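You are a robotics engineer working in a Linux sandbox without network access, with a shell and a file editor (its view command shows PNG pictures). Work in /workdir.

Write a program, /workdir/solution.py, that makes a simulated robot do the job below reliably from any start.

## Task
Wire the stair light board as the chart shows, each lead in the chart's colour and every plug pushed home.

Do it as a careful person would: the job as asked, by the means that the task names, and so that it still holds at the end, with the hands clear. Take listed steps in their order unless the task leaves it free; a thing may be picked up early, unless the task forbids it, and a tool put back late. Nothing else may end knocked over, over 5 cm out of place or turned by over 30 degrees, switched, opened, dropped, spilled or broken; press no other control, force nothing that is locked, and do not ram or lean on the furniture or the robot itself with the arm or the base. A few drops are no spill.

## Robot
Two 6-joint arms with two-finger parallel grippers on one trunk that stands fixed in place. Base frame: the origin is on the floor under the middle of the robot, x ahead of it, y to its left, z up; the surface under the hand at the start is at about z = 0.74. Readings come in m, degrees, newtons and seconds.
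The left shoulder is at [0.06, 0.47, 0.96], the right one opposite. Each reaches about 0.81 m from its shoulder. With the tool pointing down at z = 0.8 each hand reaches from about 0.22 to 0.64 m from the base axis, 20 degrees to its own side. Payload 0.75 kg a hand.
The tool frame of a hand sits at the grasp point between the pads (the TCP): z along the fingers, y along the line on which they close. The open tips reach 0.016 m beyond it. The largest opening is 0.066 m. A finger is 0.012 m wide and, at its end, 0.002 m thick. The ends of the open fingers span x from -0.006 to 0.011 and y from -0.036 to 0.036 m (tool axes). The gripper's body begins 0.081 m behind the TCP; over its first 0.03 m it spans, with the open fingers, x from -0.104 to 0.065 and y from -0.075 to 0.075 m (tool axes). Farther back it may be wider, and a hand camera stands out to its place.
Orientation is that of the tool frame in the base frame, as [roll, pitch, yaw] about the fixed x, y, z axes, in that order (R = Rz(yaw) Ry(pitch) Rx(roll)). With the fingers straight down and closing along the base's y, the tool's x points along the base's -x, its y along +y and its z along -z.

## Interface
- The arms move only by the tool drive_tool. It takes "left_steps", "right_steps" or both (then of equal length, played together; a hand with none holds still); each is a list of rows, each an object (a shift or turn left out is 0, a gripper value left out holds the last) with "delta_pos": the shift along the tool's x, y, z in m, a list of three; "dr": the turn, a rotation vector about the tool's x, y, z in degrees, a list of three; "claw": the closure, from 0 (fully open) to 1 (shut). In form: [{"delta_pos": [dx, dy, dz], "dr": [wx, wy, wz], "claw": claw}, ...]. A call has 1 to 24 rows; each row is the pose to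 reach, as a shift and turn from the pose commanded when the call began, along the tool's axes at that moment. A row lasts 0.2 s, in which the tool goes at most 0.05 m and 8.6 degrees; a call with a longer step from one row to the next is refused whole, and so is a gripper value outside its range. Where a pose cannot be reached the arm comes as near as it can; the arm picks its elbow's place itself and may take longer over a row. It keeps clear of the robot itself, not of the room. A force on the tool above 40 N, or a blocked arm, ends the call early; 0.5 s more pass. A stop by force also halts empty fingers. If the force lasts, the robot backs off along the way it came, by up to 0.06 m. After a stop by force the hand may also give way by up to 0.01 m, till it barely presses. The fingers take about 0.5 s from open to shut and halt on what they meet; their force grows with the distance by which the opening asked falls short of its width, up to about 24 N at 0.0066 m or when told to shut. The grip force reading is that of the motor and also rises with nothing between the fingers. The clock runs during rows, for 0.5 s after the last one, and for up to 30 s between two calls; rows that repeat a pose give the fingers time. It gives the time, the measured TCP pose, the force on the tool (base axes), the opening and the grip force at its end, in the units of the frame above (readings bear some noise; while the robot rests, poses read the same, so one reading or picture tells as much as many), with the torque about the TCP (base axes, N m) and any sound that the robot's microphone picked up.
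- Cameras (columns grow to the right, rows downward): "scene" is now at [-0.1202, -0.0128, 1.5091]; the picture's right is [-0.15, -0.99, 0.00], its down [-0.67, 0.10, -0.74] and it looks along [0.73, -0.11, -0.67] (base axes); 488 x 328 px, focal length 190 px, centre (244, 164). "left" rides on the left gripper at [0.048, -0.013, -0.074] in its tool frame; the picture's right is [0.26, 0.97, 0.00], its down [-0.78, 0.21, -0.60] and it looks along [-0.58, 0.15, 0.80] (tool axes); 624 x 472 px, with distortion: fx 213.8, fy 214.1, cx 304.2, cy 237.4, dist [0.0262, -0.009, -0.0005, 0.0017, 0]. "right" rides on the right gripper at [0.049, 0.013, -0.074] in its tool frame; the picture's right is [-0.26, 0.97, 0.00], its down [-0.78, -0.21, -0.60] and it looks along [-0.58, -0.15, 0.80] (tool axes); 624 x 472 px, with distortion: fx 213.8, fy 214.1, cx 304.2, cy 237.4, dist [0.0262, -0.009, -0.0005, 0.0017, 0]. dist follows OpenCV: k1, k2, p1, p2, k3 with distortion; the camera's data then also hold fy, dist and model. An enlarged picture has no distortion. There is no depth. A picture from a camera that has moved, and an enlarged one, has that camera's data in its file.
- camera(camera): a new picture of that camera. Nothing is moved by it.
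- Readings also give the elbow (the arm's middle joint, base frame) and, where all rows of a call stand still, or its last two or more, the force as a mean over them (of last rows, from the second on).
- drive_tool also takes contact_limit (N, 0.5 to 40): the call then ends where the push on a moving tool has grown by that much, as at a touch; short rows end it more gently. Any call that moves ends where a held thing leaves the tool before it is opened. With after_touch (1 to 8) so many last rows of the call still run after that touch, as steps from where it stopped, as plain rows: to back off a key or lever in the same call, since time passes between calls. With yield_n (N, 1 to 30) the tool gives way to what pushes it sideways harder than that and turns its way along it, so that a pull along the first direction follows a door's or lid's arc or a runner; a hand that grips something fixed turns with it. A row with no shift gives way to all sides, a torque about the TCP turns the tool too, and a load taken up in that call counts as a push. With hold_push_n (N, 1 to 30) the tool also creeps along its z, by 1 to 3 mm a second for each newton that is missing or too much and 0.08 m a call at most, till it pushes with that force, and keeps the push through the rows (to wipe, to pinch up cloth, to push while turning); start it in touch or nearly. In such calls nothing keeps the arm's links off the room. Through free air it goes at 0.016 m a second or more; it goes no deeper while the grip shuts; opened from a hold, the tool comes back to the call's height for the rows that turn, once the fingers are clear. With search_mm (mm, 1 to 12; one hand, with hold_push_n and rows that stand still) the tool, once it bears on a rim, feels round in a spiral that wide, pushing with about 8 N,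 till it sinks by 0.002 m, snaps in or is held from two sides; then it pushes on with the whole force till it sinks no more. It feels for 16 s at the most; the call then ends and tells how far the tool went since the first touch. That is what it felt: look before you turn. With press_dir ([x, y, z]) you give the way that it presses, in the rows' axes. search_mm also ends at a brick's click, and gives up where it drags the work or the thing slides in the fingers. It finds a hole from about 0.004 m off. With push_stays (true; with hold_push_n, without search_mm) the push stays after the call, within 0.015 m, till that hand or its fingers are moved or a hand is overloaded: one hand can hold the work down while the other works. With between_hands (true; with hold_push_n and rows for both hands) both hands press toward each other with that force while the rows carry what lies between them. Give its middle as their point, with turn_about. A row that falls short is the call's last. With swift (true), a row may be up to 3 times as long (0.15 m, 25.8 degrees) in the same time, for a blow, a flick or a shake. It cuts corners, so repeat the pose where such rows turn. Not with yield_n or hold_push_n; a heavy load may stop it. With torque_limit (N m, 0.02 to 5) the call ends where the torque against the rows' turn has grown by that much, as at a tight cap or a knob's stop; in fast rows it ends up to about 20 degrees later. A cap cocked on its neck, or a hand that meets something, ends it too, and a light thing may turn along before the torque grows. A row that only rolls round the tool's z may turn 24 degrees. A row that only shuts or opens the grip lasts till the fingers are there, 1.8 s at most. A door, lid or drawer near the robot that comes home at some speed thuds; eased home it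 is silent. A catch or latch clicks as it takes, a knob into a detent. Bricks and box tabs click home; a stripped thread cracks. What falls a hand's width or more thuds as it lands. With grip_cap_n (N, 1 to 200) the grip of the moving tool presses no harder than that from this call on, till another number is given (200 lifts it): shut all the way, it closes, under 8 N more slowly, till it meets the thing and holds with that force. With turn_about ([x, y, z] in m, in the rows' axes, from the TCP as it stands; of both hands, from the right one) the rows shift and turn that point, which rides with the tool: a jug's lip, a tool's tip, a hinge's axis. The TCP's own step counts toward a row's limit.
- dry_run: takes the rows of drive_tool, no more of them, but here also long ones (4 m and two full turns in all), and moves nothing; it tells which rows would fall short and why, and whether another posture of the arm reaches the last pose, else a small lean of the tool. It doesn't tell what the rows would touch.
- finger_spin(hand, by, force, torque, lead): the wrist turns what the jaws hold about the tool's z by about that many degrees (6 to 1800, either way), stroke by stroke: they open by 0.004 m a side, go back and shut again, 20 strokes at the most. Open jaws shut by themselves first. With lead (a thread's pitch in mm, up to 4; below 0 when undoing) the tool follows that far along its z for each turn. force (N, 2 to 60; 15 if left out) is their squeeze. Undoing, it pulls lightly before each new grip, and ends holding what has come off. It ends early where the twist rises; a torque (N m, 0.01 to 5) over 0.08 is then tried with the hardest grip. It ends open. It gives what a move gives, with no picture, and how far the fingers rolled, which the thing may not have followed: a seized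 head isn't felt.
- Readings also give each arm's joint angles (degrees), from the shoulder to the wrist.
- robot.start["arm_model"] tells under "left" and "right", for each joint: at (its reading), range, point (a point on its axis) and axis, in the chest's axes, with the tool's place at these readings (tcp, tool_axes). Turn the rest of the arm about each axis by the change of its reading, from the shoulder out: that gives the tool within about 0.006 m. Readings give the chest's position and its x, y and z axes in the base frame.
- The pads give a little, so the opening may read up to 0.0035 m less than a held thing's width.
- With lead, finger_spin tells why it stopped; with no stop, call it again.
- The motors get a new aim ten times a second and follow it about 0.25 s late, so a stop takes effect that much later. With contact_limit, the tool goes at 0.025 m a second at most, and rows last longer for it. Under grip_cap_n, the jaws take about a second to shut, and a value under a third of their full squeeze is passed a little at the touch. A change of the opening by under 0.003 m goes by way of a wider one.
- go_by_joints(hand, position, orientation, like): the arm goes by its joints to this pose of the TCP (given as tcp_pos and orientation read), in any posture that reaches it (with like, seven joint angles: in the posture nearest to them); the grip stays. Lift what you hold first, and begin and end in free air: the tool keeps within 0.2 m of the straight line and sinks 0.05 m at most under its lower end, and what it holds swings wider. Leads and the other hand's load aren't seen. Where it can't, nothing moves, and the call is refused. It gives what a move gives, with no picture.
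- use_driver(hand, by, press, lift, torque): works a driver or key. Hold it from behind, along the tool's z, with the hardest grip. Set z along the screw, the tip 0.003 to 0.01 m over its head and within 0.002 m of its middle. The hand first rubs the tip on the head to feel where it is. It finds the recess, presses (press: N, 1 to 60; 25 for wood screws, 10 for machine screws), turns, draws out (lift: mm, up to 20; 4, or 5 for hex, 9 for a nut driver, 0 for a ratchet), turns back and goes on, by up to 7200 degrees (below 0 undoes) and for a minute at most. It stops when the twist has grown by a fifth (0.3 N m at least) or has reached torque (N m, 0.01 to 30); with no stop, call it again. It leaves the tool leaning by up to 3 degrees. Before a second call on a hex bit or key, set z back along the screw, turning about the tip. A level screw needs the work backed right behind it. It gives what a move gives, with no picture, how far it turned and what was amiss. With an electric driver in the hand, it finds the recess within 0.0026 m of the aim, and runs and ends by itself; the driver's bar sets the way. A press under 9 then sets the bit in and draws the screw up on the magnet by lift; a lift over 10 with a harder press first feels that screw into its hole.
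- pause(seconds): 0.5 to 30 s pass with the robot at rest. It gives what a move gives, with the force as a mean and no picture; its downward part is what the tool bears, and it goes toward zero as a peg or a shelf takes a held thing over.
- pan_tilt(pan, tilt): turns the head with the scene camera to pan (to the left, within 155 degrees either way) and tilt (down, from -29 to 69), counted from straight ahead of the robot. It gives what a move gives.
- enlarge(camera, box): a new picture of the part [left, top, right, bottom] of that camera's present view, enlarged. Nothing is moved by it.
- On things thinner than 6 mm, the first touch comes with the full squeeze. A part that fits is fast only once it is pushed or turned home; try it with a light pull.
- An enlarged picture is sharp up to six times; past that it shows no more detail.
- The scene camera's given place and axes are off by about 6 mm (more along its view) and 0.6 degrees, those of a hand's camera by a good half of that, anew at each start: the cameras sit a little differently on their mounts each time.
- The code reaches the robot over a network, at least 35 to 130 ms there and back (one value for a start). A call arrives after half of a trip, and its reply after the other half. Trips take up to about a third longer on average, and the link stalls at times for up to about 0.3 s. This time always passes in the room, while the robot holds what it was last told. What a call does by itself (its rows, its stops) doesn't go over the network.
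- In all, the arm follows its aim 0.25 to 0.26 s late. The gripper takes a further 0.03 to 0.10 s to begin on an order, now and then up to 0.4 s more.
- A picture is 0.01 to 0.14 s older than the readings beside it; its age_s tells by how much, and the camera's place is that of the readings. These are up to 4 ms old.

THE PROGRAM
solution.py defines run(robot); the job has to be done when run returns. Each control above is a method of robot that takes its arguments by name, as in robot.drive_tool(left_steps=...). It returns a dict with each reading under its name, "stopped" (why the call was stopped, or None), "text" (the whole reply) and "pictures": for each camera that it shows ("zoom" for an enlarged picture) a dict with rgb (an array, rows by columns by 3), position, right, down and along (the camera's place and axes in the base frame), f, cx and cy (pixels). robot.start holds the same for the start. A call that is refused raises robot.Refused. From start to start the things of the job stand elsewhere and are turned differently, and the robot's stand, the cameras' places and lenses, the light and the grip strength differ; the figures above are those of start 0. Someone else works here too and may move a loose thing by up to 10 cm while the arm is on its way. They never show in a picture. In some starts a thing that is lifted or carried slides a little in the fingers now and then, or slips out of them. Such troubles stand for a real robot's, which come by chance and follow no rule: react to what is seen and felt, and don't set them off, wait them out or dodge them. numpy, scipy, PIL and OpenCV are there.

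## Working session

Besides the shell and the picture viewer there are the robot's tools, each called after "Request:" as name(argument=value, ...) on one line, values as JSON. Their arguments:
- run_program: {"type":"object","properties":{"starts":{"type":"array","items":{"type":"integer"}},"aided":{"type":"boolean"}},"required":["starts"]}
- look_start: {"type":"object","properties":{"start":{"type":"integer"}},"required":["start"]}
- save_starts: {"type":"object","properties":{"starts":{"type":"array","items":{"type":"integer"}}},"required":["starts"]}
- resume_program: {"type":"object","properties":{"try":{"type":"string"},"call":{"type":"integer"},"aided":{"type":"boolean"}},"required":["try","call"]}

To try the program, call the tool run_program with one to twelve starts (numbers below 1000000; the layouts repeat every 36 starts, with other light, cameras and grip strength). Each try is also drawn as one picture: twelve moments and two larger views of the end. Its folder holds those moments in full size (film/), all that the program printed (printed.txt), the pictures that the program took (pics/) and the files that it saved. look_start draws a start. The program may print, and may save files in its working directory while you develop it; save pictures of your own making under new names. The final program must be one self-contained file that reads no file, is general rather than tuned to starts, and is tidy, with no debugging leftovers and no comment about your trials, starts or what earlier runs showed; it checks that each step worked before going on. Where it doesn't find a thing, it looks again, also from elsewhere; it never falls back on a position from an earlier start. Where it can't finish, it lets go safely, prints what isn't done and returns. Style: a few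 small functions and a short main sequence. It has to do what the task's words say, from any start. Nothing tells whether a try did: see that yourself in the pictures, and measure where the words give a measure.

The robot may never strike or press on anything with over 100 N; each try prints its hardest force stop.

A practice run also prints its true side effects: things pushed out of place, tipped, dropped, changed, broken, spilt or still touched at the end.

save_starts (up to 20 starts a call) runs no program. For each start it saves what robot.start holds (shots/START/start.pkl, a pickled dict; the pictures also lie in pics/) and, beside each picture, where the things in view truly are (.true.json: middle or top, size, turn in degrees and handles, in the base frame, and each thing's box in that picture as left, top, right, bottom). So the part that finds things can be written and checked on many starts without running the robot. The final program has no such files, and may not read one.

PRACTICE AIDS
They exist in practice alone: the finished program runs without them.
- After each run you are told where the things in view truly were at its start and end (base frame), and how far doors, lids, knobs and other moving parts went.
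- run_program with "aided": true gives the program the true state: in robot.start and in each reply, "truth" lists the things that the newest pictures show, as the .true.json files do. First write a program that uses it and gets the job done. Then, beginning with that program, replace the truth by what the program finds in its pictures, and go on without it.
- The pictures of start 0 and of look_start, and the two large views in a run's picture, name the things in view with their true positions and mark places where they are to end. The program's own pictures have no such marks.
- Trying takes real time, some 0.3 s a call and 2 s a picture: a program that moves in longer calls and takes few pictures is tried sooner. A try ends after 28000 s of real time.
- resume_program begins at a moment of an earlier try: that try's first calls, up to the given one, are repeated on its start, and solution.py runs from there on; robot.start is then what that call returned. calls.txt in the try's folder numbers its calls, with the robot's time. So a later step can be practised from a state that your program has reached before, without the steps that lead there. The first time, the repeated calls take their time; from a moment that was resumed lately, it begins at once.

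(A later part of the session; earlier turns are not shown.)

```bash
cd /workdir; cat src/a_head.py src/c_arm.py
```

```text
"""Wire the stair light board as its chart shows.

The hands and cameras are first calibrated on the board's sockets. Then each plug is picked up,
tipped in the fingers until it can stand upright under a slanting hand, lined up with its socket
by the hand's camera and pushed home.
"""
import itertools
from contextlib import suppress
from typing import NamedTuple

import cv2
import numpy as np
from scipy.optimize import least_squares
from scipy.spatial.transform import Rotation

UP = np.array([0.0, 0.0, 1.0])
HANDS = ('left', 'right')
TABLE_Z, BOARD_Z = 0.74, 0.776

# The board in its own frame: x to its right, y to its back, z up from the middle of its face.
BOARD_HALF = np.array([0.18, 0.12])
DISC_RADIUS = 0.0086
SOCKETS = {name: np.array([u, v, 0]) / 1000 for name, (u, v) in {
    'downstairs 1': (-58, 92), 'upstairs 1': (58, 92),
    'downstairs 2': (-58, 44), 'upstairs 2': (58, 44),
    'downstairs COM': (-130, 22), 'upstairs COM': (130, 22),
    'fuse OUT': (-150, -45), 'lamp L': (150, -45),
    'fuse IN': (-95, -88), 'lamp N': (95, -88),
    'supply L': (-22, -88), 'supply N': (22, -88)}.items()}
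SOCKET_POINTS = np.array(list(SOCKETS.values()))

# A plug: a round body with the pin at its front and the cable at its back.
RADIUS, BODY, PIN = 0.006, 0.030, 0.014
BODY_PROFILE = ((0.015, 0.0049), (0.014, 0.006), (-0.0141, 0.006), (-0.015, 0.0051))


class Trouble(Exception):
    """A step did not work."""


# ---------------------------------------------------------------- geometry

def unit(v):
    return v / np.linalg.norm(v, axis=-1, keepdims=True)


def turn(vector):
    return Rotation.from_rotvec(vector).as_matrix()


def turn_of(matrix):
    return Rotation.from_matrix(matrix).as_rotvec()


def about(axis, angle):
    c, s = np.cos(angle), np.sin(angle)
    i, j = (axis + 1) % 3, (axis + 2) % 3
    matrix = np.eye(3)
    matrix[i, i], matrix[i, j], matrix[j, i], matrix[j, j] = c, -s, s, c
    return matrix


def frame(position, axes):
    pose = np.eye(4)
    pose[:3, :3], pose[:3, 3] = axes, position
    return pose


def nudge(six):
    return frame(six[:3], turn(six[3:]))


def apply(pose, points):
    return points @ pose[:3, :3].T + pose[:3, 3]


def shifted(pose, shift):
    return frame(pose[:3, 3] + shift, pose[:3, :3])


def level(azimuth):
    return np.array([np.cos(azimuth), np.sin(azimuth), 0.0])


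def azimuth_of(vector):
    return np.arctan2(vector[1], vector[0])


def wrapped(angle):
    return (angle + np.pi) % (2 * np.pi) - np.pi


def angle_between(a, b):
    return np.arccos(np.clip(unit(a) @ unit(b), -1, 1))


def square_to(direction):
    """Two unit vectors at right angles to the direction and to each other."""
    first = unit(np.cross(direction, np.eye(3)[np.argmin(np.abs(direction))]))
    return np.array([first, np.cross(direction, first)])


inv = np.linalg.inv
norm = np.linalg.norm


# ---------------------------------------------------------------- kinematics

SHOULDER = np.array([0.06, -0.47, 0.96])
UPPER_ARM, UPPER_BEND, FOREARM, HAND_LENGTH = 0.30594, np.radians(11.31), 0.3, 0.1998
JOINT_LOW = np.radians([-170, -100, 20, -170, -100, -174])
JOINT_HIGH = np.radians([170, 68, 170, 170, 122, 174])
TOOL_AXES = about(1, np.pi / 2)
MIRROR = {'right': np.diag([1.0, 1, 1, 1]), 'left': np.diag([1.0, -1, 1, 1])}


def forward(hand, q):
    """The tool's pose at these joint angles."""
    fore = about(2, q[0]) @ about(1, q[1] + q[2] - np.pi / 2)
    elbow = SHOULDER + UPPER_ARM * about(2, q[0]) @ about(1, q[1] + UPPER_BEND)[:, 2]
    axes = fore @ about(0, q[3]) @ about(1, q[4]) @ about(0, q[5]) @ TOOL_AXES
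    pose = frame(elbow + FOREARM * fore[:, 0] + HAND_LENGTH * axes[:, 2], axes)
    return MIRROR[hand] @ pose @ MIRROR[hand]


def inverse(hand, pose):
    """The joint angles for this pose, the elbow up; beyond reach, those of the straight arm."""
    pose = MIRROR[hand] @ pose @ MIRROR[hand]
    wrist = pose[:3, 3] - HAND_LENGTH * pose[:3, 2] - SHOULDER
    span = np.clip(norm(wrist), 0.05, UPPER_ARM + FOREARM - 1e-6)
    pan, dip = np.arctan2(wrist[1], wrist[0]), np.arctan2(norm(wrist[:2]), wrist[2])
    upper = dip - np.arccos((span ** 2 + UPPER_ARM ** 2 - FOREARM ** 2) / (2 * span * UPPER_ARM))
    fore = dip + np.arccos((span ** 2 + FOREARM ** 2 - UPPER_ARM ** 2) / (2 * span * FOREARM))
    w = (about(2, pan) @ about(1, fore - np.pi / 2)).T @ pose[:3, :3] @ TOOL_AXES.T
    roll = np.arctan2(np.copysign(1, -w[2, 0]) * w[1, 0], abs(w[2, 0]))
    w = about(0, -roll) @ w
    return np.array([pan, upper - UPPER_BEND, fore - upper + UPPER_BEND,
                     roll, np.arctan2(-w[2, 0], w[0, 0]), np.arctan2(-w[1, 2], w[1, 1])])


def leeway(q):
    """How far, in degrees, the joints are from their limits and from the straight elbow."""
    return np.degrees(min((q - JOINT_LOW).min(), (JOINT_HIGH - q).min()))


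def joint_step(hand, q, now, axes, point, place, weight=0.08):
    """The change of the joints that brings a point of the tool to a place and the tool to these axes."""
    def gap(pose, to_axes, to_place):
        return np.r_[to_place - apply(pose, point), weight * turn_of(to_axes @ pose[:3, :3].T)]

    here = forward(hand, q)
    nearby = [forward(hand, q + 1e-5 * change) for change in np.eye(6)]
    slopes = np.array([gap(here, pose[:3, :3], apply(pose, point)) for pose in nearby]) / 1e-5
    return np.linalg.solve(slopes @ slopes.T + 4e-5 * np.eye(6), slopes @ gap(now, axes, place))


def joints_near(hand, q, axes, point, place):
    """Joint angles near to q that put a point of the tool at a place, with about these axes."""
    for _ in range(12):
        change = joint_step(hand, q, forward(hand, q), axes, point, place, weight=0.03)
        q = np.clip(q + change / max(1, norm(change) / 0.25), JOINT_LOW, JOINT_HIGH)
    return q

# ---------------------------------------------------------------- the arms

class Rig:
    """The robot with its latest readings."""

    def __init__(self, robot):
        self.robot, self.readings = robot, dict(robot.start)
        self.lenses = dict(robot.start['pictures'])
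        self.arms = {hand: Arm(self, hand) for hand in HANDS}
        self.scene_mount = np.eye(4)
        self.snapped = False

    def call(self, name, **arguments):
        try:
            reply = getattr(self.robot, name)(**arguments)
        except self.robot.Refused as refusal:
            raise Trouble(f'{name} was refused: {refusal}') from None
        self.readings.update(reply)
        self.snapped |= 'snap' in str(reply.get('heard'))
        return reply

    def enlarge(self, camera, pose, points, margin):
        """An enlarged picture round some points, for a camera that is about at this pose."""
        lens = self.lenses[camera]
        size = np.array(lens['rgb'].shape[1::-1])
        local = apply(inv(pose), np.atleast_2d(points))
        depth = np.maximum(local[:, 2:], 0.03)
        pixels = lens['f'] * local[:, :2] / depth + [lens['cx'], lens['cy']]
        low, high = (pixels - lens['f'] * margin / depth).min(0), (pixels + lens['f'] * margin / depth).max(0)
        low, high = np.clip(low, 0, size), np.clip(high, 0, size)
        half = size / 2 * np.clip(((high - low) / size).max(), 1 / 6, 1)
        middle = np.clip((low + high) / 2, half, size - half)
        box = np.round(np.r_[middle - half, middle + half]).astype(int).tolist()
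        return self.call('enlarge', camera=camera, box=box)['pictures']['zoom']

    def overview(self, points, margin):
        picture = self.enlarge('scene', camera_pose(self.lenses['scene']) @ self.scene_mount, points, margin)
        return View(picture, camera_pose(picture) @ self.scene_mount)


class Arm:
    """One arm. Poses are true ones: the readings put right by the joint offsets and the camera's seat."""

    # How far a joint stays above its command, from weight and friction, while its angle rises or falls.
    LAG_RISING = np.radians([-0.1, 0.55, 0, 0, 0, 0])
    LAG_FALLING = np.radians([0.1, 1.8, 0.5, 0, 0, 0])
    # How far a joint gives for each newton metre.
    GIVE = np.radians([0.2, 0.27, 0.21, 0.1, 0.1, 0.1])

    def __init__(self, rig, hand):
        self.rig, self.hand = rig, hand
        self.offsets, self.mount = np.zeros(6), np.eye(4)
        self.camera = inv(self.read_pose()) @ camera_pose(rig.lenses[hand])
        self.command = self.read_joints()
        self.held = None

    def reading(self, name):
        return self.rig.readings[f'{self.hand}_{name}']

    def read_pose(self):
        return frame(self.reading('tcp_pos'),
                     Rotation.from_euler('xyz', self.reading('orientation'), degrees=True).as_matrix())

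    def read_joints(self):
        return np.radians(np.delete(self.reading('joint angles'), 2))

    def joints(self):
        return self.read_joints() + self.offsets

    def correction(self, q, offsets):
        return forward(self.hand, q + offsets) @ inv(forward(self.hand, q))

    def pose(self):
        return self.correction(self.read_joints(), self.offsets) @ self.read_pose()

    def look(self, points, margin):
        picture = self.rig.enlarge(self.hand, self.pose() @ self.camera @ self.mount, points, margin)
        return View(picture, self.correction(self.read_joints(), self.offsets) @ camera_pose(picture) @ self.mount)

    def pose_in(self, view):
        return view.pose @ inv(self.camera @ self.mount)

    def swing(self, q):
        """Go through free air by the joints, the way being left to the robot."""
        self.command = q - self.offsets
        aim = forward(self.hand, self.command)
        self.rig.call('go_by_joints', hand=self.hand, position=aim[:3, 3].tolist(),
                      orientation=Rotation.from_matrix(aim[:3, :3]).as_euler('xyz', degrees=True).tolist(),
                      like=np.insert(np.degrees(self.command), 2, 0).tolist())

    def drive(self, commands, pace):
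        """Pass through these joint commands, by at most `pace` metres a row."""
        rows = [self.command]
        for command in commands:
            change = command - rows[-1]
            poses = [forward(self.hand, rows[-1] + part * change) for part in np.linspace(0, 1, 9)]
            steps = [inv(a) @ b for a, b in zip(poses, poses[1:])]
            count = 8 * max(max(norm(s[:3, 3]) / pace, norm(turn_of(s[:3, :3])) / 0.13) for s in steps)
            rows += list(np.linspace(rows[-1], command, int(count) + 2)[1:])
        for first in range(1, len(rows), 24):
            start = inv(forward(self.hand, self.command))
            steps = [start @ forward(self.hand, row) for row in rows[first:first + 24]]
            reply = self.rig.call('drive_tool', **{f'{self.hand}_steps': [
                {'delta_pos': s[:3, 3].tolist(), 'dr': np.degrees(turn_of(s[:3, :3])).tolist()} for s in steps]})
            self.command = rows[first + len(steps) - 1]
            if reply['stopped'] or 'out of reach' in reply['text']:
                self.command = self.read_joints()
                raise Trouble(reply['stopped'] or f'the {self.hand} hand fell short of its aim')

    def travel(self, path, pace=0.035):
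        """Pass through these joint angles, the joints' lag allowed for."""
        rising = np.diff([self.joints(), *path], axis=0) > 0
        self.drive(np.array(path) - self.offsets - np.where(rising, self.LAG_RISING, self.LAG_FALLING), pace)

    def steer(self, axes, point, place, touching=False):
        """One correcting step for a point of the tool; in touch, the arm is left to rise by itself."""
        change = joint_step(self.hand, self.joints(), self.pose(), axes, point, place)
        lag = self.read_joints() - self.command
        slack = np.where(change > 0, np.maximum(lag - self.LAG_RISING, 0), np.minimum(lag - self.LAG_FALLING, 0))
        taken_up = [1, change[1] > 0 or not touching, 1, 0, 0, 0]
        self.drive([self.command + change + slack * taken_up * (np.abs(change) > 0.0008)], 0.012)

    def bear(self, axes, point, place, force):
        """Step toward a place and bear straight down with this force there, or pull straight up."""
        q = self.joints()
        change = joint_step(self.hand, q, self.pose(), axes, point, place)
        heights = np.array([apply(forward(self.hand, q + 1e-5 * step), point)[2] for step in np.eye(6)])
        levers = (heights - apply(forward(self.hand, q), point)[2]) / 1e-5
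        lag = np.where(change > 0, self.LAG_RISING, self.LAG_FALLING) + force * levers * self.GIVE
        self.drive([self.read_joints() + change - lag], 0.025)

    def settle(self, axes, point, place, across, upward):
        """Steer till the point is within these distances of its place; tells how far off it stays."""
        for _ in range(4):
            if norm((apply(self.pose(), point) - place) / [across, across, upward]) > 1:
                self.steer(axes, point, place)
        return norm(apply(self.pose(), point) - place)

    def relax(self):
        """Take back a push."""
        self.drive([self.read_joints() - (self.LAG_RISING + self.LAG_FALLING) / 2], 0.02)

    def grip(self, width, force=200):
        self.rig.call('drive_tool', **{f'{self.hand}_steps': [{'claw': 1 - width / 0.066}]}, grip_cap_n=force)


def hand_pose(position, azimuth, lean):
    """The hand leaning so that its fingers point toward the azimuth, the camera on the underside.

    With a lean below zero they point the other way and the camera is on top.
    """
    return frame(position, about(2, azimuth) @ about(1, np.pi - lean))


def shoulder(hand):
    return apply(MIRROR[hand], SHOULDER)


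def bearing(hand, point):
    return azimuth_of(point - shoulder(hand))


PARKED = inverse('right', hand_pose([0.28, -0.6, 1.05], 0, 0))


# ---------------------------------------------------------------- calibration

def flat_on_table(plane, view, z):
    """The level pose at this height that looks, in the picture, like the given one."""
    origin, along = view.on_level(view.project(apply(plane, np.array([[0, 0, 0], [0.1, 0, 0]]))), z)
    return frame(origin, about(2, azimuth_of(along - origin)))


def find_board(rig):
    for tilt in (50, 42, 58):
        rig.call('pan_tilt', pan=0, tilt=tilt)
        rig.lenses['scene'] = rig.call('camera', camera='scene')['pictures']['scene']
        middle = frame([0.45, 0, BOARD_Z], about(2, -np.pi / 2))
        view = rig.overview(middle[:3, 3], 0.24)
        sight = sight_sockets(view, middle, dark_discs, 0.3, range(-40, 41, 3))
        if sight and len(sight[1]) >= 9:
            return flat_on_table(sight[0], view, BOARD_Z)
    raise Trouble('the board was not found')


def survey_poses(arm, board):
    """Poses of many kinds from which the hand's camera sees the board's sockets."""
    middle = board[:3, 3]
    side = 1 if arm.hand == 'left' else -1
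    for swing, lean, roll in ((0, 15, 0), (35, 35, 0), (-35, 30, -60), (0, 30, -150), (0, 10, -90),
                              (0, 10, 80), (10, 35, 140), (0, -10, 0)):
        pose = hand_pose([0, 0, 0], bearing(arm.hand, middle) + side * np.radians(swing), np.radians(lean))
        pose = pose @ nudge([0, 0, 0, 0, 0, side * np.radians(roll)])
        sight = pose[:3, :3] @ unit(np.array([-0.2, 0, 1]))
        eye = middle + sight * 0.19 / sight[2]
        for back in np.arange(0, 0.2, 0.02):
            pose[:3, 3] = eye - pose[:3, :3] @ arm.camera[:3, 3] - back * level(bearing(arm.hand, middle))
            q = inverse(arm.hand, pose)
            if leeway(q) > 3 and abs(q[4]) > 0.3 and pose[0, 3] < middle[0] + 0.06:
                yield q
                break


def calibrate(rig, board):
    """Fit the joint offsets, the cameras' seats and the board's place to pictures of the sockets."""
    shots = []
    for arm in rig.arms.values():
        for q in survey_poses(arm, board):
            arm.swing(q)
            view = arm.look(apply(board, SOCKET_POINTS), 0.03)
            sight = sight_sockets(view, board, dark_discs, 0.06)
            if sight:
                shots.append((arm, arm.read_joints(), view, *sight[1:]))
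        arm.swing(PARKED)
    view = rig.overview(apply(board, SOCKET_POINTS), 0.03)
    sight = sight_sockets(view, board, dark_discs, 0.03)
    if not sight or any(sum(shot[0] is arm for shot in shots) < 4 for arm in rig.arms.values()):
        raise Trouble('too few pictures showed the sockets')
    shots.append((None, None, view, *sight[1:]))
    per_arm = [0.035] * 6 + [0.004] * 3 + [0.006] * 3
    spread = np.array([0.03, 0.03, 0.001, 0.05] + [0.007] * 3 + [0.012] * 3 + per_arm * 2)

    def unpack(x):
        x = x * spread
        return (board @ nudge([*x[:3], 0, 0, x[3]]), nudge(x[4:10]),
                {hand: (part[:6], nudge(part[6:])) for hand, part in zip(HANDS, (x[10:22], x[22:]))})

    def misfit(x):
        place, scene_mount, parts = unpack(x)
        rows = [0.5 * x]
        for arm, q, view, points, pixels in shots:
            pose = (arm.correction(q, parts[arm.hand][0]) @ view.pose @ parts[arm.hand][1] if arm
                    else view.pose @ scene_mount)
            rows.append((view.project(apply(place, points), pose) - pixels).ravel() * (1 if arm else 3))
        return np.concatenate(rows)

    fit = least_squares(misfit, np.zeros(len(spread)), loss='soft_l1')
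    board, rig.scene_mount, parts = unpack(fit.x)
    for hand, arm in rig.arms.items():
        arm.offsets, arm.mount = parts[hand]
    note('calibrated', len(shots), np.std(fit.fun[len(spread):]), board[:3, 3], np.degrees(np.arctan2(board[1, 0], board[0, 0])), {h: (np.degrees(a.offsets).round(2), (1000 * a.mount[:3, 3]).round(1)) for h, a in rig.arms.items()})
    return board
```

```bash
cd /workdir; cat src/b_vision.py src/d_scene.py
```

```text
# ---------------------------------------------------------------- pictures

class View:
    """A picture without distortion and the pose of the camera that took it."""

    def __init__(self, picture, pose):
        self.rgb, self.pose = picture['rgb'], pose
        self.f, self.centre = picture['f'], np.array([picture['cx'], picture['cy']]) - 0.5

    def project(self, points, pose=None):
        local = apply(inv(self.pose if pose is None else pose), points)
        return self.f * local[..., :2] / np.maximum(local[..., 2:], 1e-4) + self.centre

    def ray(self, pixels):
        flat = (pixels - self.centre) / self.f
        return np.concatenate([flat, np.ones_like(flat[..., :1])], -1) @ self.pose[:3, :3].T

    def on_level(self, pixels, z):
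        ray = self.ray(pixels)
        return self.pose[:3, 3] + ray * (z - self.pose[2, 3]) / ray[..., 2:]

    def pixel_size(self, point):
        return apply(inv(self.pose), point)[2] / self.f

    def shows(self, pixels):
        return np.all((pixels > 1) & (pixels < np.array(self.rgb.shape[1::-1]) - 2), axis=-1)

    def sample(self, pixels, image=None):
        pixels = np.clip(pixels, -9, 9999).astype(np.float32)
        return cv2.remap(self.rgb if image is None else image, pixels, None, cv2.INTER_LINEAR)

    def flatten(self, plane, half, step):
        """The picture laid onto the x-y plane of a frame, and the place of each pixel in it."""
        x, y = np.meshgrid(np.arange(-half[0], half[0], step), np.arange(-half[1], half[1], step))
        places = np.dstack([x, y, np.zeros_like(x)])
        return self.sample(self.project(apply(plane, places))), places


def camera_pose(picture):
    axes = np.array([picture['right'], picture['down'], picture['along']]).T
    return frame(picture['position'], turn(turn_of(axes)))


def disc(diameter):
    size = max(1, int(diameter) | 1)
    return cv2.getStructuringElement(cv2.MORPH_ELLIPSE, (size, size))


def colour_mask(rgb, colour):
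    r, g, b = np.moveaxis(rgb.astype(np.float32), -1, 0)
    if colour == 'red':
        mask = (r > 1.5 * np.maximum(g, b) + 15) & (g < 1.6 * b + 20)
    elif colour == 'yellow':
        mask = (np.minimum(r, g) > 1.55 * b + 15) & (g > 0.6 * r) & (r > 0.85 * g)
    else:
        mask = (b > 1.3 * g + 6) & (b > 1.6 * r + 25)
    return mask.astype(np.uint8)


def colour_strength(rgb, colour):
    weights = {'red': (1, -0.5, -0.5), 'yellow': (0.5, 0.5, -1), 'blue': (-1, 0, 1)}[colour]
    return rgb.astype(np.float32) @ np.array(weights, np.float32)


def find_edges(view, image, pixels, normals, reach, inside=None):
    """Where the image falls off most steeply along each normal, and how steeply."""
    steps = np.arange(-reach - 2, reach + 2.01, 0.5)
    line = pixels[:, None] + steps[None, :, None] * normals[:, None]
    profile = view.sample(line, image)
    fall = cv2.GaussianBlur(profile[:, :-2] - profile[:, 2:], (5, 1), 1.0)
    score = fall * np.exp(-0.5 * (steps[1:-1] / (reach + 1)) ** 2)
    if inside is not None:
        score = score * (view.sample(line - 2.5 * normals[:, None], inside)[:, 1:-1] > 0.5)
    best = 1 + np.argmax(score[:, 1:-1], axis=1)
    rows = np.arange(len(best))
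    a, b, c = fall[rows, best - 1], fall[rows, best], fall[rows, best + 1]
    offset = steps[best + 1] + 0.5 * np.clip(0.5 * (a - c) / np.minimum(a - 2 * b + c, -1e-3), -1, 1)
    found = pixels + offset[:, None] * normals
    return found, np.where(view.shows(found) & (score[rows, best] > 0), b, 0)


# ---------------------------------------------------------------- finding the board

def dark_discs(view, plane, half, step=0.0007):
    """The middles, in the plane's frame, of dark round spots about the size of a socket."""
    flat, places = view.flatten(plane, half, step)
    grey = flat.max(axis=2)
    white = cv2.morphologyEx(grey, cv2.MORPH_CLOSE, np.ones((int(0.03 / step),) * 2))
    dark = ((grey < 0.6 * white) & (white > 70)).astype(np.uint8)
    dark = cv2.morphologyEx(dark, cv2.MORPH_OPEN, disc(0.003 / step))
    spots = []
    for outline in cv2.findContours(dark, cv2.RETR_EXTERNAL, cv2.CHAIN_APPROX_NONE)[0]:
        area = cv2.contourArea(outline)
        if 0.55 < area * step ** 2 / (np.pi * DISC_RADIUS ** 2) < 1.6:
            middle, (short, long), _ = cv2.fitEllipse(outline)
            if short > 0.68 * long and abs(area / (np.pi / 4 * short * long) - 1) < 0.035:
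                spots.append(places[0, 0] + step * np.array([*middle, 0]))
    return np.array(spots).reshape(-1, 3)


def vivid(rgb):
    return (np.ptp(rgb, axis=-1) > 0.42 * rgb.max(axis=-1)).astype(np.uint8)


def coloured_dots(view, plane, half, step=0.0007):
    """The middles, in the plane's frame, of the dots with which the chart draws its plugs."""
    flat, places = view.flatten(plane, half, step)
    depth = step * cv2.distanceTransform(vivid(flat), cv2.DIST_L2, 5)
    peaks = (depth > 0.0052) & (depth > cv2.dilate(depth, disc(0.016 / step)) - 0.001)
    count, labels, _, middles = cv2.connectedComponentsWithStats(peaks.astype(np.uint8))
    return np.array([places[0, 0] + step * np.array([*middles[n], 0]) for n in range(1, count)
                     if depth[labels == n].max() < 0.0105]).reshape(-1, 3)


def match_sockets(spots, yaws, farthest):
    """The turn and shift of the socket pattern that fits the spots best."""
    best, most = np.eye(4), 0
    for yaw in np.radians(yaws):
        pattern = SOCKET_POINTS @ about(2, yaw).T
        shifts = (spots[:, None] - pattern).reshape(-1, 3)
        gaps = norm(spots[None, :, None] - pattern[None, None] - shifts[:, None, None], axis=-1)
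        scores = np.exp(-(gaps.min(axis=2) / 0.012) ** 2).sum(axis=1) - norm(shifts, axis=1)
        scores[norm(shifts, axis=1) > farthest] = 0
        if scores.size and scores.max() > most:
            best, most = frame(shifts[scores.argmax()], about(2, yaw)), scores.max()
    return best


def sight_sockets(view, plane, find_spots, farthest, yaws=(-5, 0, 5)):
    """The pose of the socket pattern as this picture shows it, the sockets seen and their pixels; or None."""
    plane = plane @ match_sockets(find_spots(view, plane, BOARD_HALF + farthest), yaws, farthest)
    for gate in (0.018, 0.008, 0.003):
        spots = find_spots(view, plane, BOARD_HALF + 0.01, 0.0005)
        gaps = norm(spots[:, None] - SOCKET_POINTS, axis=-1)
        near = gaps.min(axis=1) < gate
        if near.sum() < 5:
            return None
        points = SOCKET_POINTS[gaps.argmin(axis=1)[near]]
        pixels = view.project(apply(plane, spots[near]))

        def misfit(six):
            return np.r_[(view.project(apply(plane @ nudge(six), points)) - pixels).ravel(), six[3:]]

        fit = least_squares(misfit, np.zeros(6), loss='soft_l1')
        plane = plane @ nudge(fit.x)
    return (plane, points, pixels) if np.abs(fit.fun).max() < 1.5 else None


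# ---------------------------------------------------------------- finding plugs

class Plug(NamedTuple):
    """The middle of a plug's body and the way that its pin points."""
    middle: np.ndarray
    way: np.ndarray

    @property
    def tip(self):
        return self.middle + (BODY / 2 + PIN) * self.way

    def moved(self, pose):
        return Plug(apply(pose, self.middle), pose[:3, :3] @ self.way)

    def changed(self, five):
        return Plug(self.middle + five[:3], unit(self.way + five[3:] @ square_to(self.way)))


def stands(plug):
    return plug.way[2] < -0.93


def silhouette(view, plug):
    """Points on the outline of a plug, from its middle, and their outward normals in the picture."""
    side = unit(np.cross(plug.way, view.pose[:3, 3] - plug.middle))
    angles = np.linspace(0, 2 * np.pi, 60, endpoint=False)
    ring = np.outer(np.cos(angles), side) + np.outer(np.sin(angles), np.cross(plug.way, side))
    corners = np.concatenate([along * plug.way + radius * ring for along, radius in BODY_PROFILE])
    hull = cv2.convexHull(view.project(plug.middle + corners).astype(np.float32), returnPoints=False)[:, 0]
    corners = corners[np.r_[hull, hull[0]]]
    sides = np.diff(view.project(plug.middle + corners), axis=0)
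    lengths = norm(sides, axis=1) * np.where(np.abs(np.diff(corners @ plug.way)) > BODY / 2, 0.4, 1)
    stations = np.interp((np.arange(100) + 0.5) / 100 * lengths.sum(), np.r_[0, np.cumsum(lengths)],
                         np.arange(len(corners)))
    index = stations.astype(int)
    points = corners[index] + (stations - index)[:, None] * np.diff(corners, axis=0)[index]
    bare = np.abs(points @ side) > np.where(points @ plug.way > 0, 0.0024, 0.0042)
    points, tangents = points[bare], sides[index[bare]]
    for sign in (-1, 1):
        sleeve = np.linspace(-0.0185 * plug.way + sign * 0.0035 * side, -0.0245 * plug.way + sign * 0.00265 * side, 8)
        points = np.r_[points, sleeve]
        tangents = np.r_[tangents, np.gradient(view.project(plug.middle + sleeve), axis=0)]
    normals = unit(tangents)[:, ::-1] * [1, -1]
    outward = view.project(plug.middle + points) - view.project(plug.middle)
    return points, normals * np.sign(np.sum(normals * outward, axis=1))[:, None]


def fit_outline(view, image, inside, outline, guess, prior, slack):
    """Fit a round thing's outline to where the image falls off; also gives the share of it that fits."""
    thing = guess
    for reach in slack * np.array([1, 0.7, 0.4, 0.2, 0.1, 0.05]) / view.pixel_size(guess.middle):
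        points, normals = outline(thing)
        found, fall = find_edges(view, image, view.project(thing.middle + points), normals, max(1.5, reach), inside)

        def misfit(five):
            new = thing.changed(five)
            moved = new.middle + points + np.cross(np.cross(thing.way, new.way), points)
            gaps = np.sum((view.project(moved) - found) * normals, axis=1)[fall > 3] / max(0.4, 0.2 * reach)
            return np.r_[np.sign(gaps) * np.sqrt(np.log1p(gaps ** 2)), prior(new), five * [30, 30, 30, 1, 1]]

        fit = least_squares(misfit, np.zeros(5), x_scale=[1e-3, 1e-3, 1e-3, 0.05, 0.05], max_nfev=12)
        thing = thing.changed(fit.x)
    return thing, np.sum(np.abs(fit.fun[:np.sum(fall > 3)]) < 1.4) / max(len(points), 30)


def fit_plug(view, colour, guess, prior, tool=None):
    """Fit a plug to the picture; with the tool's pose, allow for what the fingers hide and shade."""
    def outline(plug):
        points, normals = silhouette(view, plug)
        if tool is None:
            return points - 0.45 * view.pixel_size(plug.middle) * normals @ view.pose[:3, :2].T, normals
        local, eye = apply(inv(tool), plug.middle + points), apply(inv(tool), view.pose[:3, 3])
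        x, y, z = np.linspace(local, (local + eye) / 2, 20).T
        hidden = np.any((np.abs(y) > 0.0056) & (z < 0.017) & (np.abs(x - 0.0025) < 0.0113 - 0.13 * z), axis=1)
        return points[~hidden], normals[~hidden]

    image = colour_strength(view.rgb, colour)
    if tool is not None:
        image *= 180 / (view.rgb.max(axis=2) + np.float32(30))
    return fit_outline(view, image, colour_mask(view.rgb, colour).astype(np.float32), outline, guess, prior, 0.004)


def fit_socket(view, guess, slack=0.005):
    """The middle of the socket's dark disc near the guess, and the share of its rim that was seen."""
    ring = DISC_RADIUS * np.array([level(angle) for angle in np.linspace(0, 2 * np.pi, 60, endpoint=False)])

    def outline(socket):
        pixels = view.project(socket.middle + ring)
        normals = unit(np.roll(pixels, 1, axis=0) - np.roll(pixels, -1, axis=0))[:, ::-1] * [1, -1]
        return ring, normals * np.sign(np.sum(normals * (pixels - pixels.mean(axis=0)), axis=1))[:, None]

    grey = view.rgb.max(axis=2).astype(np.float32)
    white = np.percentile(view.sample(view.project(guess + 2 * ring)[None], grey), 70)
    socket, share = fit_outline(view, -np.minimum(grey, white), (grey < 0.5 * white).astype(np.float32), outline,
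                                Plug(guess, UP), lambda s: [(s.middle[2] - guess[2]) / 0.0005, *s.way[:2] * 500], slack)
    return socket.middle, share

# ---------------------------------------------------------------- the chart

COLOURS = ('red', 'yellow', 'blue')
CHART_CORNERS = np.array([[-0.203, -0.137, 0], [0.203, -0.137, 0], [0.203, 0.157, 0], [-0.203, 0.157, 0]])


class Wire(NamedTuple):
    colour: str
    ends: tuple


def trace_wires(view, chart):
    """The coloured lines of the chart, each with the sockets that it joins."""
    step = 0.0007
    flat, places = view.flatten(chart, BOARD_HALF, step)
    hues = np.argmax([colour_strength(flat, c) / np.sqrt(2 if c == 'blue' else 1.5) for c in COLOURS], axis=0)
    columns, rows = np.round((SOCKET_POINTS - places[0, 0])[:, :2] / step).astype(int).T
    wires = []
    for number, colour in enumerate(COLOURS):
        drawn = cv2.morphologyEx(vivid(flat) * (hues == number), cv2.MORPH_CLOSE, disc(0.006 / step))
        lines = cv2.connectedComponents(drawn)[1][rows, columns]
        wires += [Wire(colour, tuple(name for name, line in zip(SOCKETS, lines) if line == label))
                  for label in set(lines) - {0}]
    return wires


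def read_chart(rig, board):
    """The wires to be laid, the hindmost first, and the corners of the chart's sheet."""
    for behind, margin in itertools.product((0.3, 0.36, 0.24), (0.26, 0.36)):
        middle = np.array([board[0, 3] + behind, board[1, 3], 0.88])
        view = rig.overview(middle, margin)
        for yaw in np.radians([-90, -80, -100, -70, -110]):
            sight = sight_sockets(view, frame(middle, about(2, yaw) @ about(0, 1.12)), coloured_dots, 0.22)
            wires = trace_wires(view, sight[0]) if sight else []
            if len(wires) == len(SOCKETS) // 2 and all(len(wire.ends) == 2 for wire in wires):
                eye = view.pose[:3, 3]
                rays = apply(sight[0], CHART_CORNERS) - eye
                wires.sort(key=lambda wire: -max(SOCKETS[end][1] for end in wire.ends))
                return wires, eye + rays * (TABLE_Z - eye[2]) / rays[:2, 2].mean()
    raise Trouble('the chart could not be read')


# ---------------------------------------------------------------- the table

# What stands on the board: middle, half size and height, with room to spare over the rockers.
SWITCHES = [((x, 0.071), (0.026, 0.023), 0.006) for x in (-0.13, 0.13)]
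ROCKERS = [((x, 0.071), (0.009, 0.015), 0.018) for x in (-0.13, 0.13)]
FUSE, LAMP = ((-0.142, -0.09), (0.023, 0.011), 0.012), ((0.146, -0.088), (0.019, 0.019), 0.018)
STAND_EDGE, STAND_Z = 0.19, 0.835
CELL, MAP_CORNER, MAP_CELLS = 0.002, np.array([-0.1, -0.9]), np.array([600, 900])


def box_corners(middle, half, height):
    return np.array(list(itertools.product(*[(m - h, m + h) for m, h in zip(middle, half)], (0, height))))


def cells(points):
    return np.clip(np.round((points[..., :2] - MAP_CORNER) / CELL).astype(np.int32), 0, MAP_CELLS - 1)


def height_map(solids):
    """The heights over the table of solids, each given by its points, a margin and its top."""
    heights = np.full(MAP_CELLS, TABLE_Z, np.float32)
    for points, margin, top in sorted(solids, key=lambda solid: solid[2]):
        hull = cv2.convexHull(np.ascontiguousarray(cells(np.array(points))[:, ::-1]))
        cv2.fillConvexPoly(heights, hull, float(top))
        cv2.polylines(heights, [hull], True, float(top), max(1, round(2 * margin / CELL)))
    return heights


def height_at(heights, points):
    return heights[tuple(np.moveaxis(cells(points), -1, 0))]


class Scene:
    """What is known of the table: the board, the chart, the plugs in their sockets and the loose ones."""

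    def __init__(self, board, wires, chart):
        self.board, self.wires, self.chart = board, wires, chart
        self.standing, self.home, self.loose = {}, set(), []
        self.strangers, self.trying, self.setbacks = {}, (None, None), []

    def socket(self, name):
        return apply(self.board, SOCKETS[name])

    def seated(self, name):
        return Plug(self.socket(name) + BODY / 2 * UP, -UP)

    def anchor(self, wire):
        """The end of a wire that is already plugged in, if there is one."""
        return next((end for end in wire.ends if end in self.home), None)

    def lying(self, colour):
        return [plug for its_colour, plug in self.loose if its_colour == colour]

    def floor(self, point):
        """The height of what a plug would lie on at this point."""
        local = apply(inv(self.board), point)[:2]
        return max((self.board[2, 3] + height for middle, half, height in (((0, 0), BOARD_HALF, 0), *SWITCHES)
                    if np.all(np.abs(local - middle) < half)), default=TABLE_Z)

    def obstacles(self, taken, also=()):
        """Two height maps: of what the hand must not touch, and of what it had better keep away from.

        The plug that is taken is left out; the sockets named besides count as filled.
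        """
        face = self.board[2, 3]
        hard = [(apply(self.board, box_corners((0, 0), BOARD_HALF, 0)), 0.001, face),
                (box_corners((STAND_EDGE - 0.2, 0), (0.2, 1), 0), 0.005, STAND_Z)]
        hard += [(apply(self.board, box_corners(*part)), 0.001, face + part[2])
                 for part in (*SWITCHES, *ROCKERS, FUSE, LAMP)]
        hard += [(edge, 0.025, edge[0][2] + 0.06) for edge in np.linspace(self.chart[:2], self.chart[:1:-1], 8)]
        filled = {name for name in (*self.standing, *also) if norm(self.seated(name).middle - taken.middle) > 0.011}
        hard += [([self.socket(name)] * 2, RADIUS + 0.002, face + 0.045) for name in filled]
        soft = [(points, margin + 0.01, top + 0.008 * (top > face)) for points, margin, top in hard]
        soft += [([self.socket(name)] * 2, 0.018, face + 0.085) for name in filled]
        for wire in self.wires:
            ends = [self.socket(end) for end in wire.ends if end in filled]
            if len(ends) == 2:
                soft.append((ends, 0.01, face + 0.1))
            elif ends and not stands(taken):
                soft += [([ends[0], ends[0] + part * (taken.middle - ends[0])], 0.008, face + height)
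                         for part, height in ((0.35, 0.085), (0.5, 0.06), (0.65, 0.035))]
        lying = [([plug.middle - 0.018 * plug.way, plug.middle + 0.012 * plug.way], RADIUS, plug.middle[2] + RADIUS)
                 for _, plug in self.loose if norm(plug.middle - taken.middle) > 0.011]
        return height_map(hard + lying), height_map(soft + lying)

    def lookalikes(self):
        """Coloured things that are no loose plugs, each by the points round it."""
        return ([self.chart] + [apply(self.board, box_corners(*part)) for part in (FUSE, LAMP)]
                + [self.socket(name) + box_corners((0, 0), (0.007, 0.007), 0.034) for name in self.standing])


def loose_plugs(view, scene, colour):
    """The plugs of a colour that lie in this picture: the thick parts of what has that colour."""
    mask = colour_mask(cv2.resize(view.rgb, None, fx=2, fy=2, interpolation=cv2.INTER_LINEAR), colour)
    for points in scene.lookalikes():
        if apply(inv(view.pose), points)[:, 2].min() > 0.02:
            cv2.fillConvexPoly(mask, cv2.convexHull(np.round(2 * view.project(points)).astype(np.int32)), 0)
    mask = cv2.morphologyEx(mask, cv2.MORPH_CLOSE, disc(3))
    pixels = np.argwhere(mask)[:, ::-1]
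    sizes = apply(inv(view.pose), view.on_level(pixels / 2 - 0.25, (TABLE_Z + BOARD_Z) / 2))[:, 2] / view.f / 2
    thick = np.zeros_like(mask)
    thick[mask > 0] = cv2.distanceTransform(mask, cv2.DIST_L2, 5)[mask > 0] * sizes > 0.0042
    count, labels = cv2.connectedComponents(thick)
    plugs = []
    for label in range(1, count):
        pixels = np.argwhere(labels == label)[:, ::-1] / 2 - 0.25
        floor = scene.floor(view.on_level(pixels.mean(axis=0), scene.board[2, 3] + RADIUS))
        points = view.on_level(pixels, floor + RADIUS)
        middle = points.mean(axis=0)
        way = np.linalg.eigh((points - middle).T @ (points - middle))[1][:, 2]
        ends = view.project(middle + np.array([-1, 1])[:, None, None] * np.linspace(0.019, 0.03, 12)[:, None] * way)
        if 0.012 < np.ptp(points @ way) < 0.04 and view.shows(ends).all():
            behind, before = view.sample(2 * ends + 0.5, mask).mean(axis=1)
            plugs.append(Plug(middle, way if behind >= before else -way))
    return plugs


def add_loose(view, scene):
    for colour in COLOURS:
        scene.loose += [(colour, plug) for plug in loose_plugs(view, scene, colour)
                        if all(norm(known.middle - plug.middle) > 0.011 for known in scene.lying(colour))]


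def shows_plug(view, scene, socket, colour):
    body = view.project(scene.socket(socket) + np.outer(np.linspace(0.006, 0.028, 12), UP))
    return colour_mask(view.sample(body[None]), colour).mean() > 0.5


def survey(rig, scene):
    """Look the table over: has the board moved, do the plugs still stand, and where do loose ones lie?"""
    views = [rig.overview(box_corners((0.5, y), (0.27, 0.27), 0) + TABLE_Z * UP, 0.01)
             for y in scene.board[1, 3] + np.array([0, 0.44, -0.44])]
    sight = sight_sockets(views[0], scene.board, dark_discs, 0.13, range(-21, 22, 3))
    if sight and len(sight[1]) >= 0.7 * (len(SOCKETS) - len(scene.standing)):
        seen = flat_on_table(sight[0], views[0], scene.board[2, 3])
        if norm(apply(seen, SOCKET_POINTS) - apply(scene.board, SOCKET_POINTS), axis=1).max() > 0.004:
            note('BOARD MOVED', seen[:3, 3])
            scene.board = seen
    scene.standing = {socket: colour for socket, colour in scene.standing.items()
                      if shows_plug(views[0], scene, socket, colour)}
    scene.home &= set(scene.standing)
    scene.loose = []
    for view in views:
        add_loose(view, scene)
```

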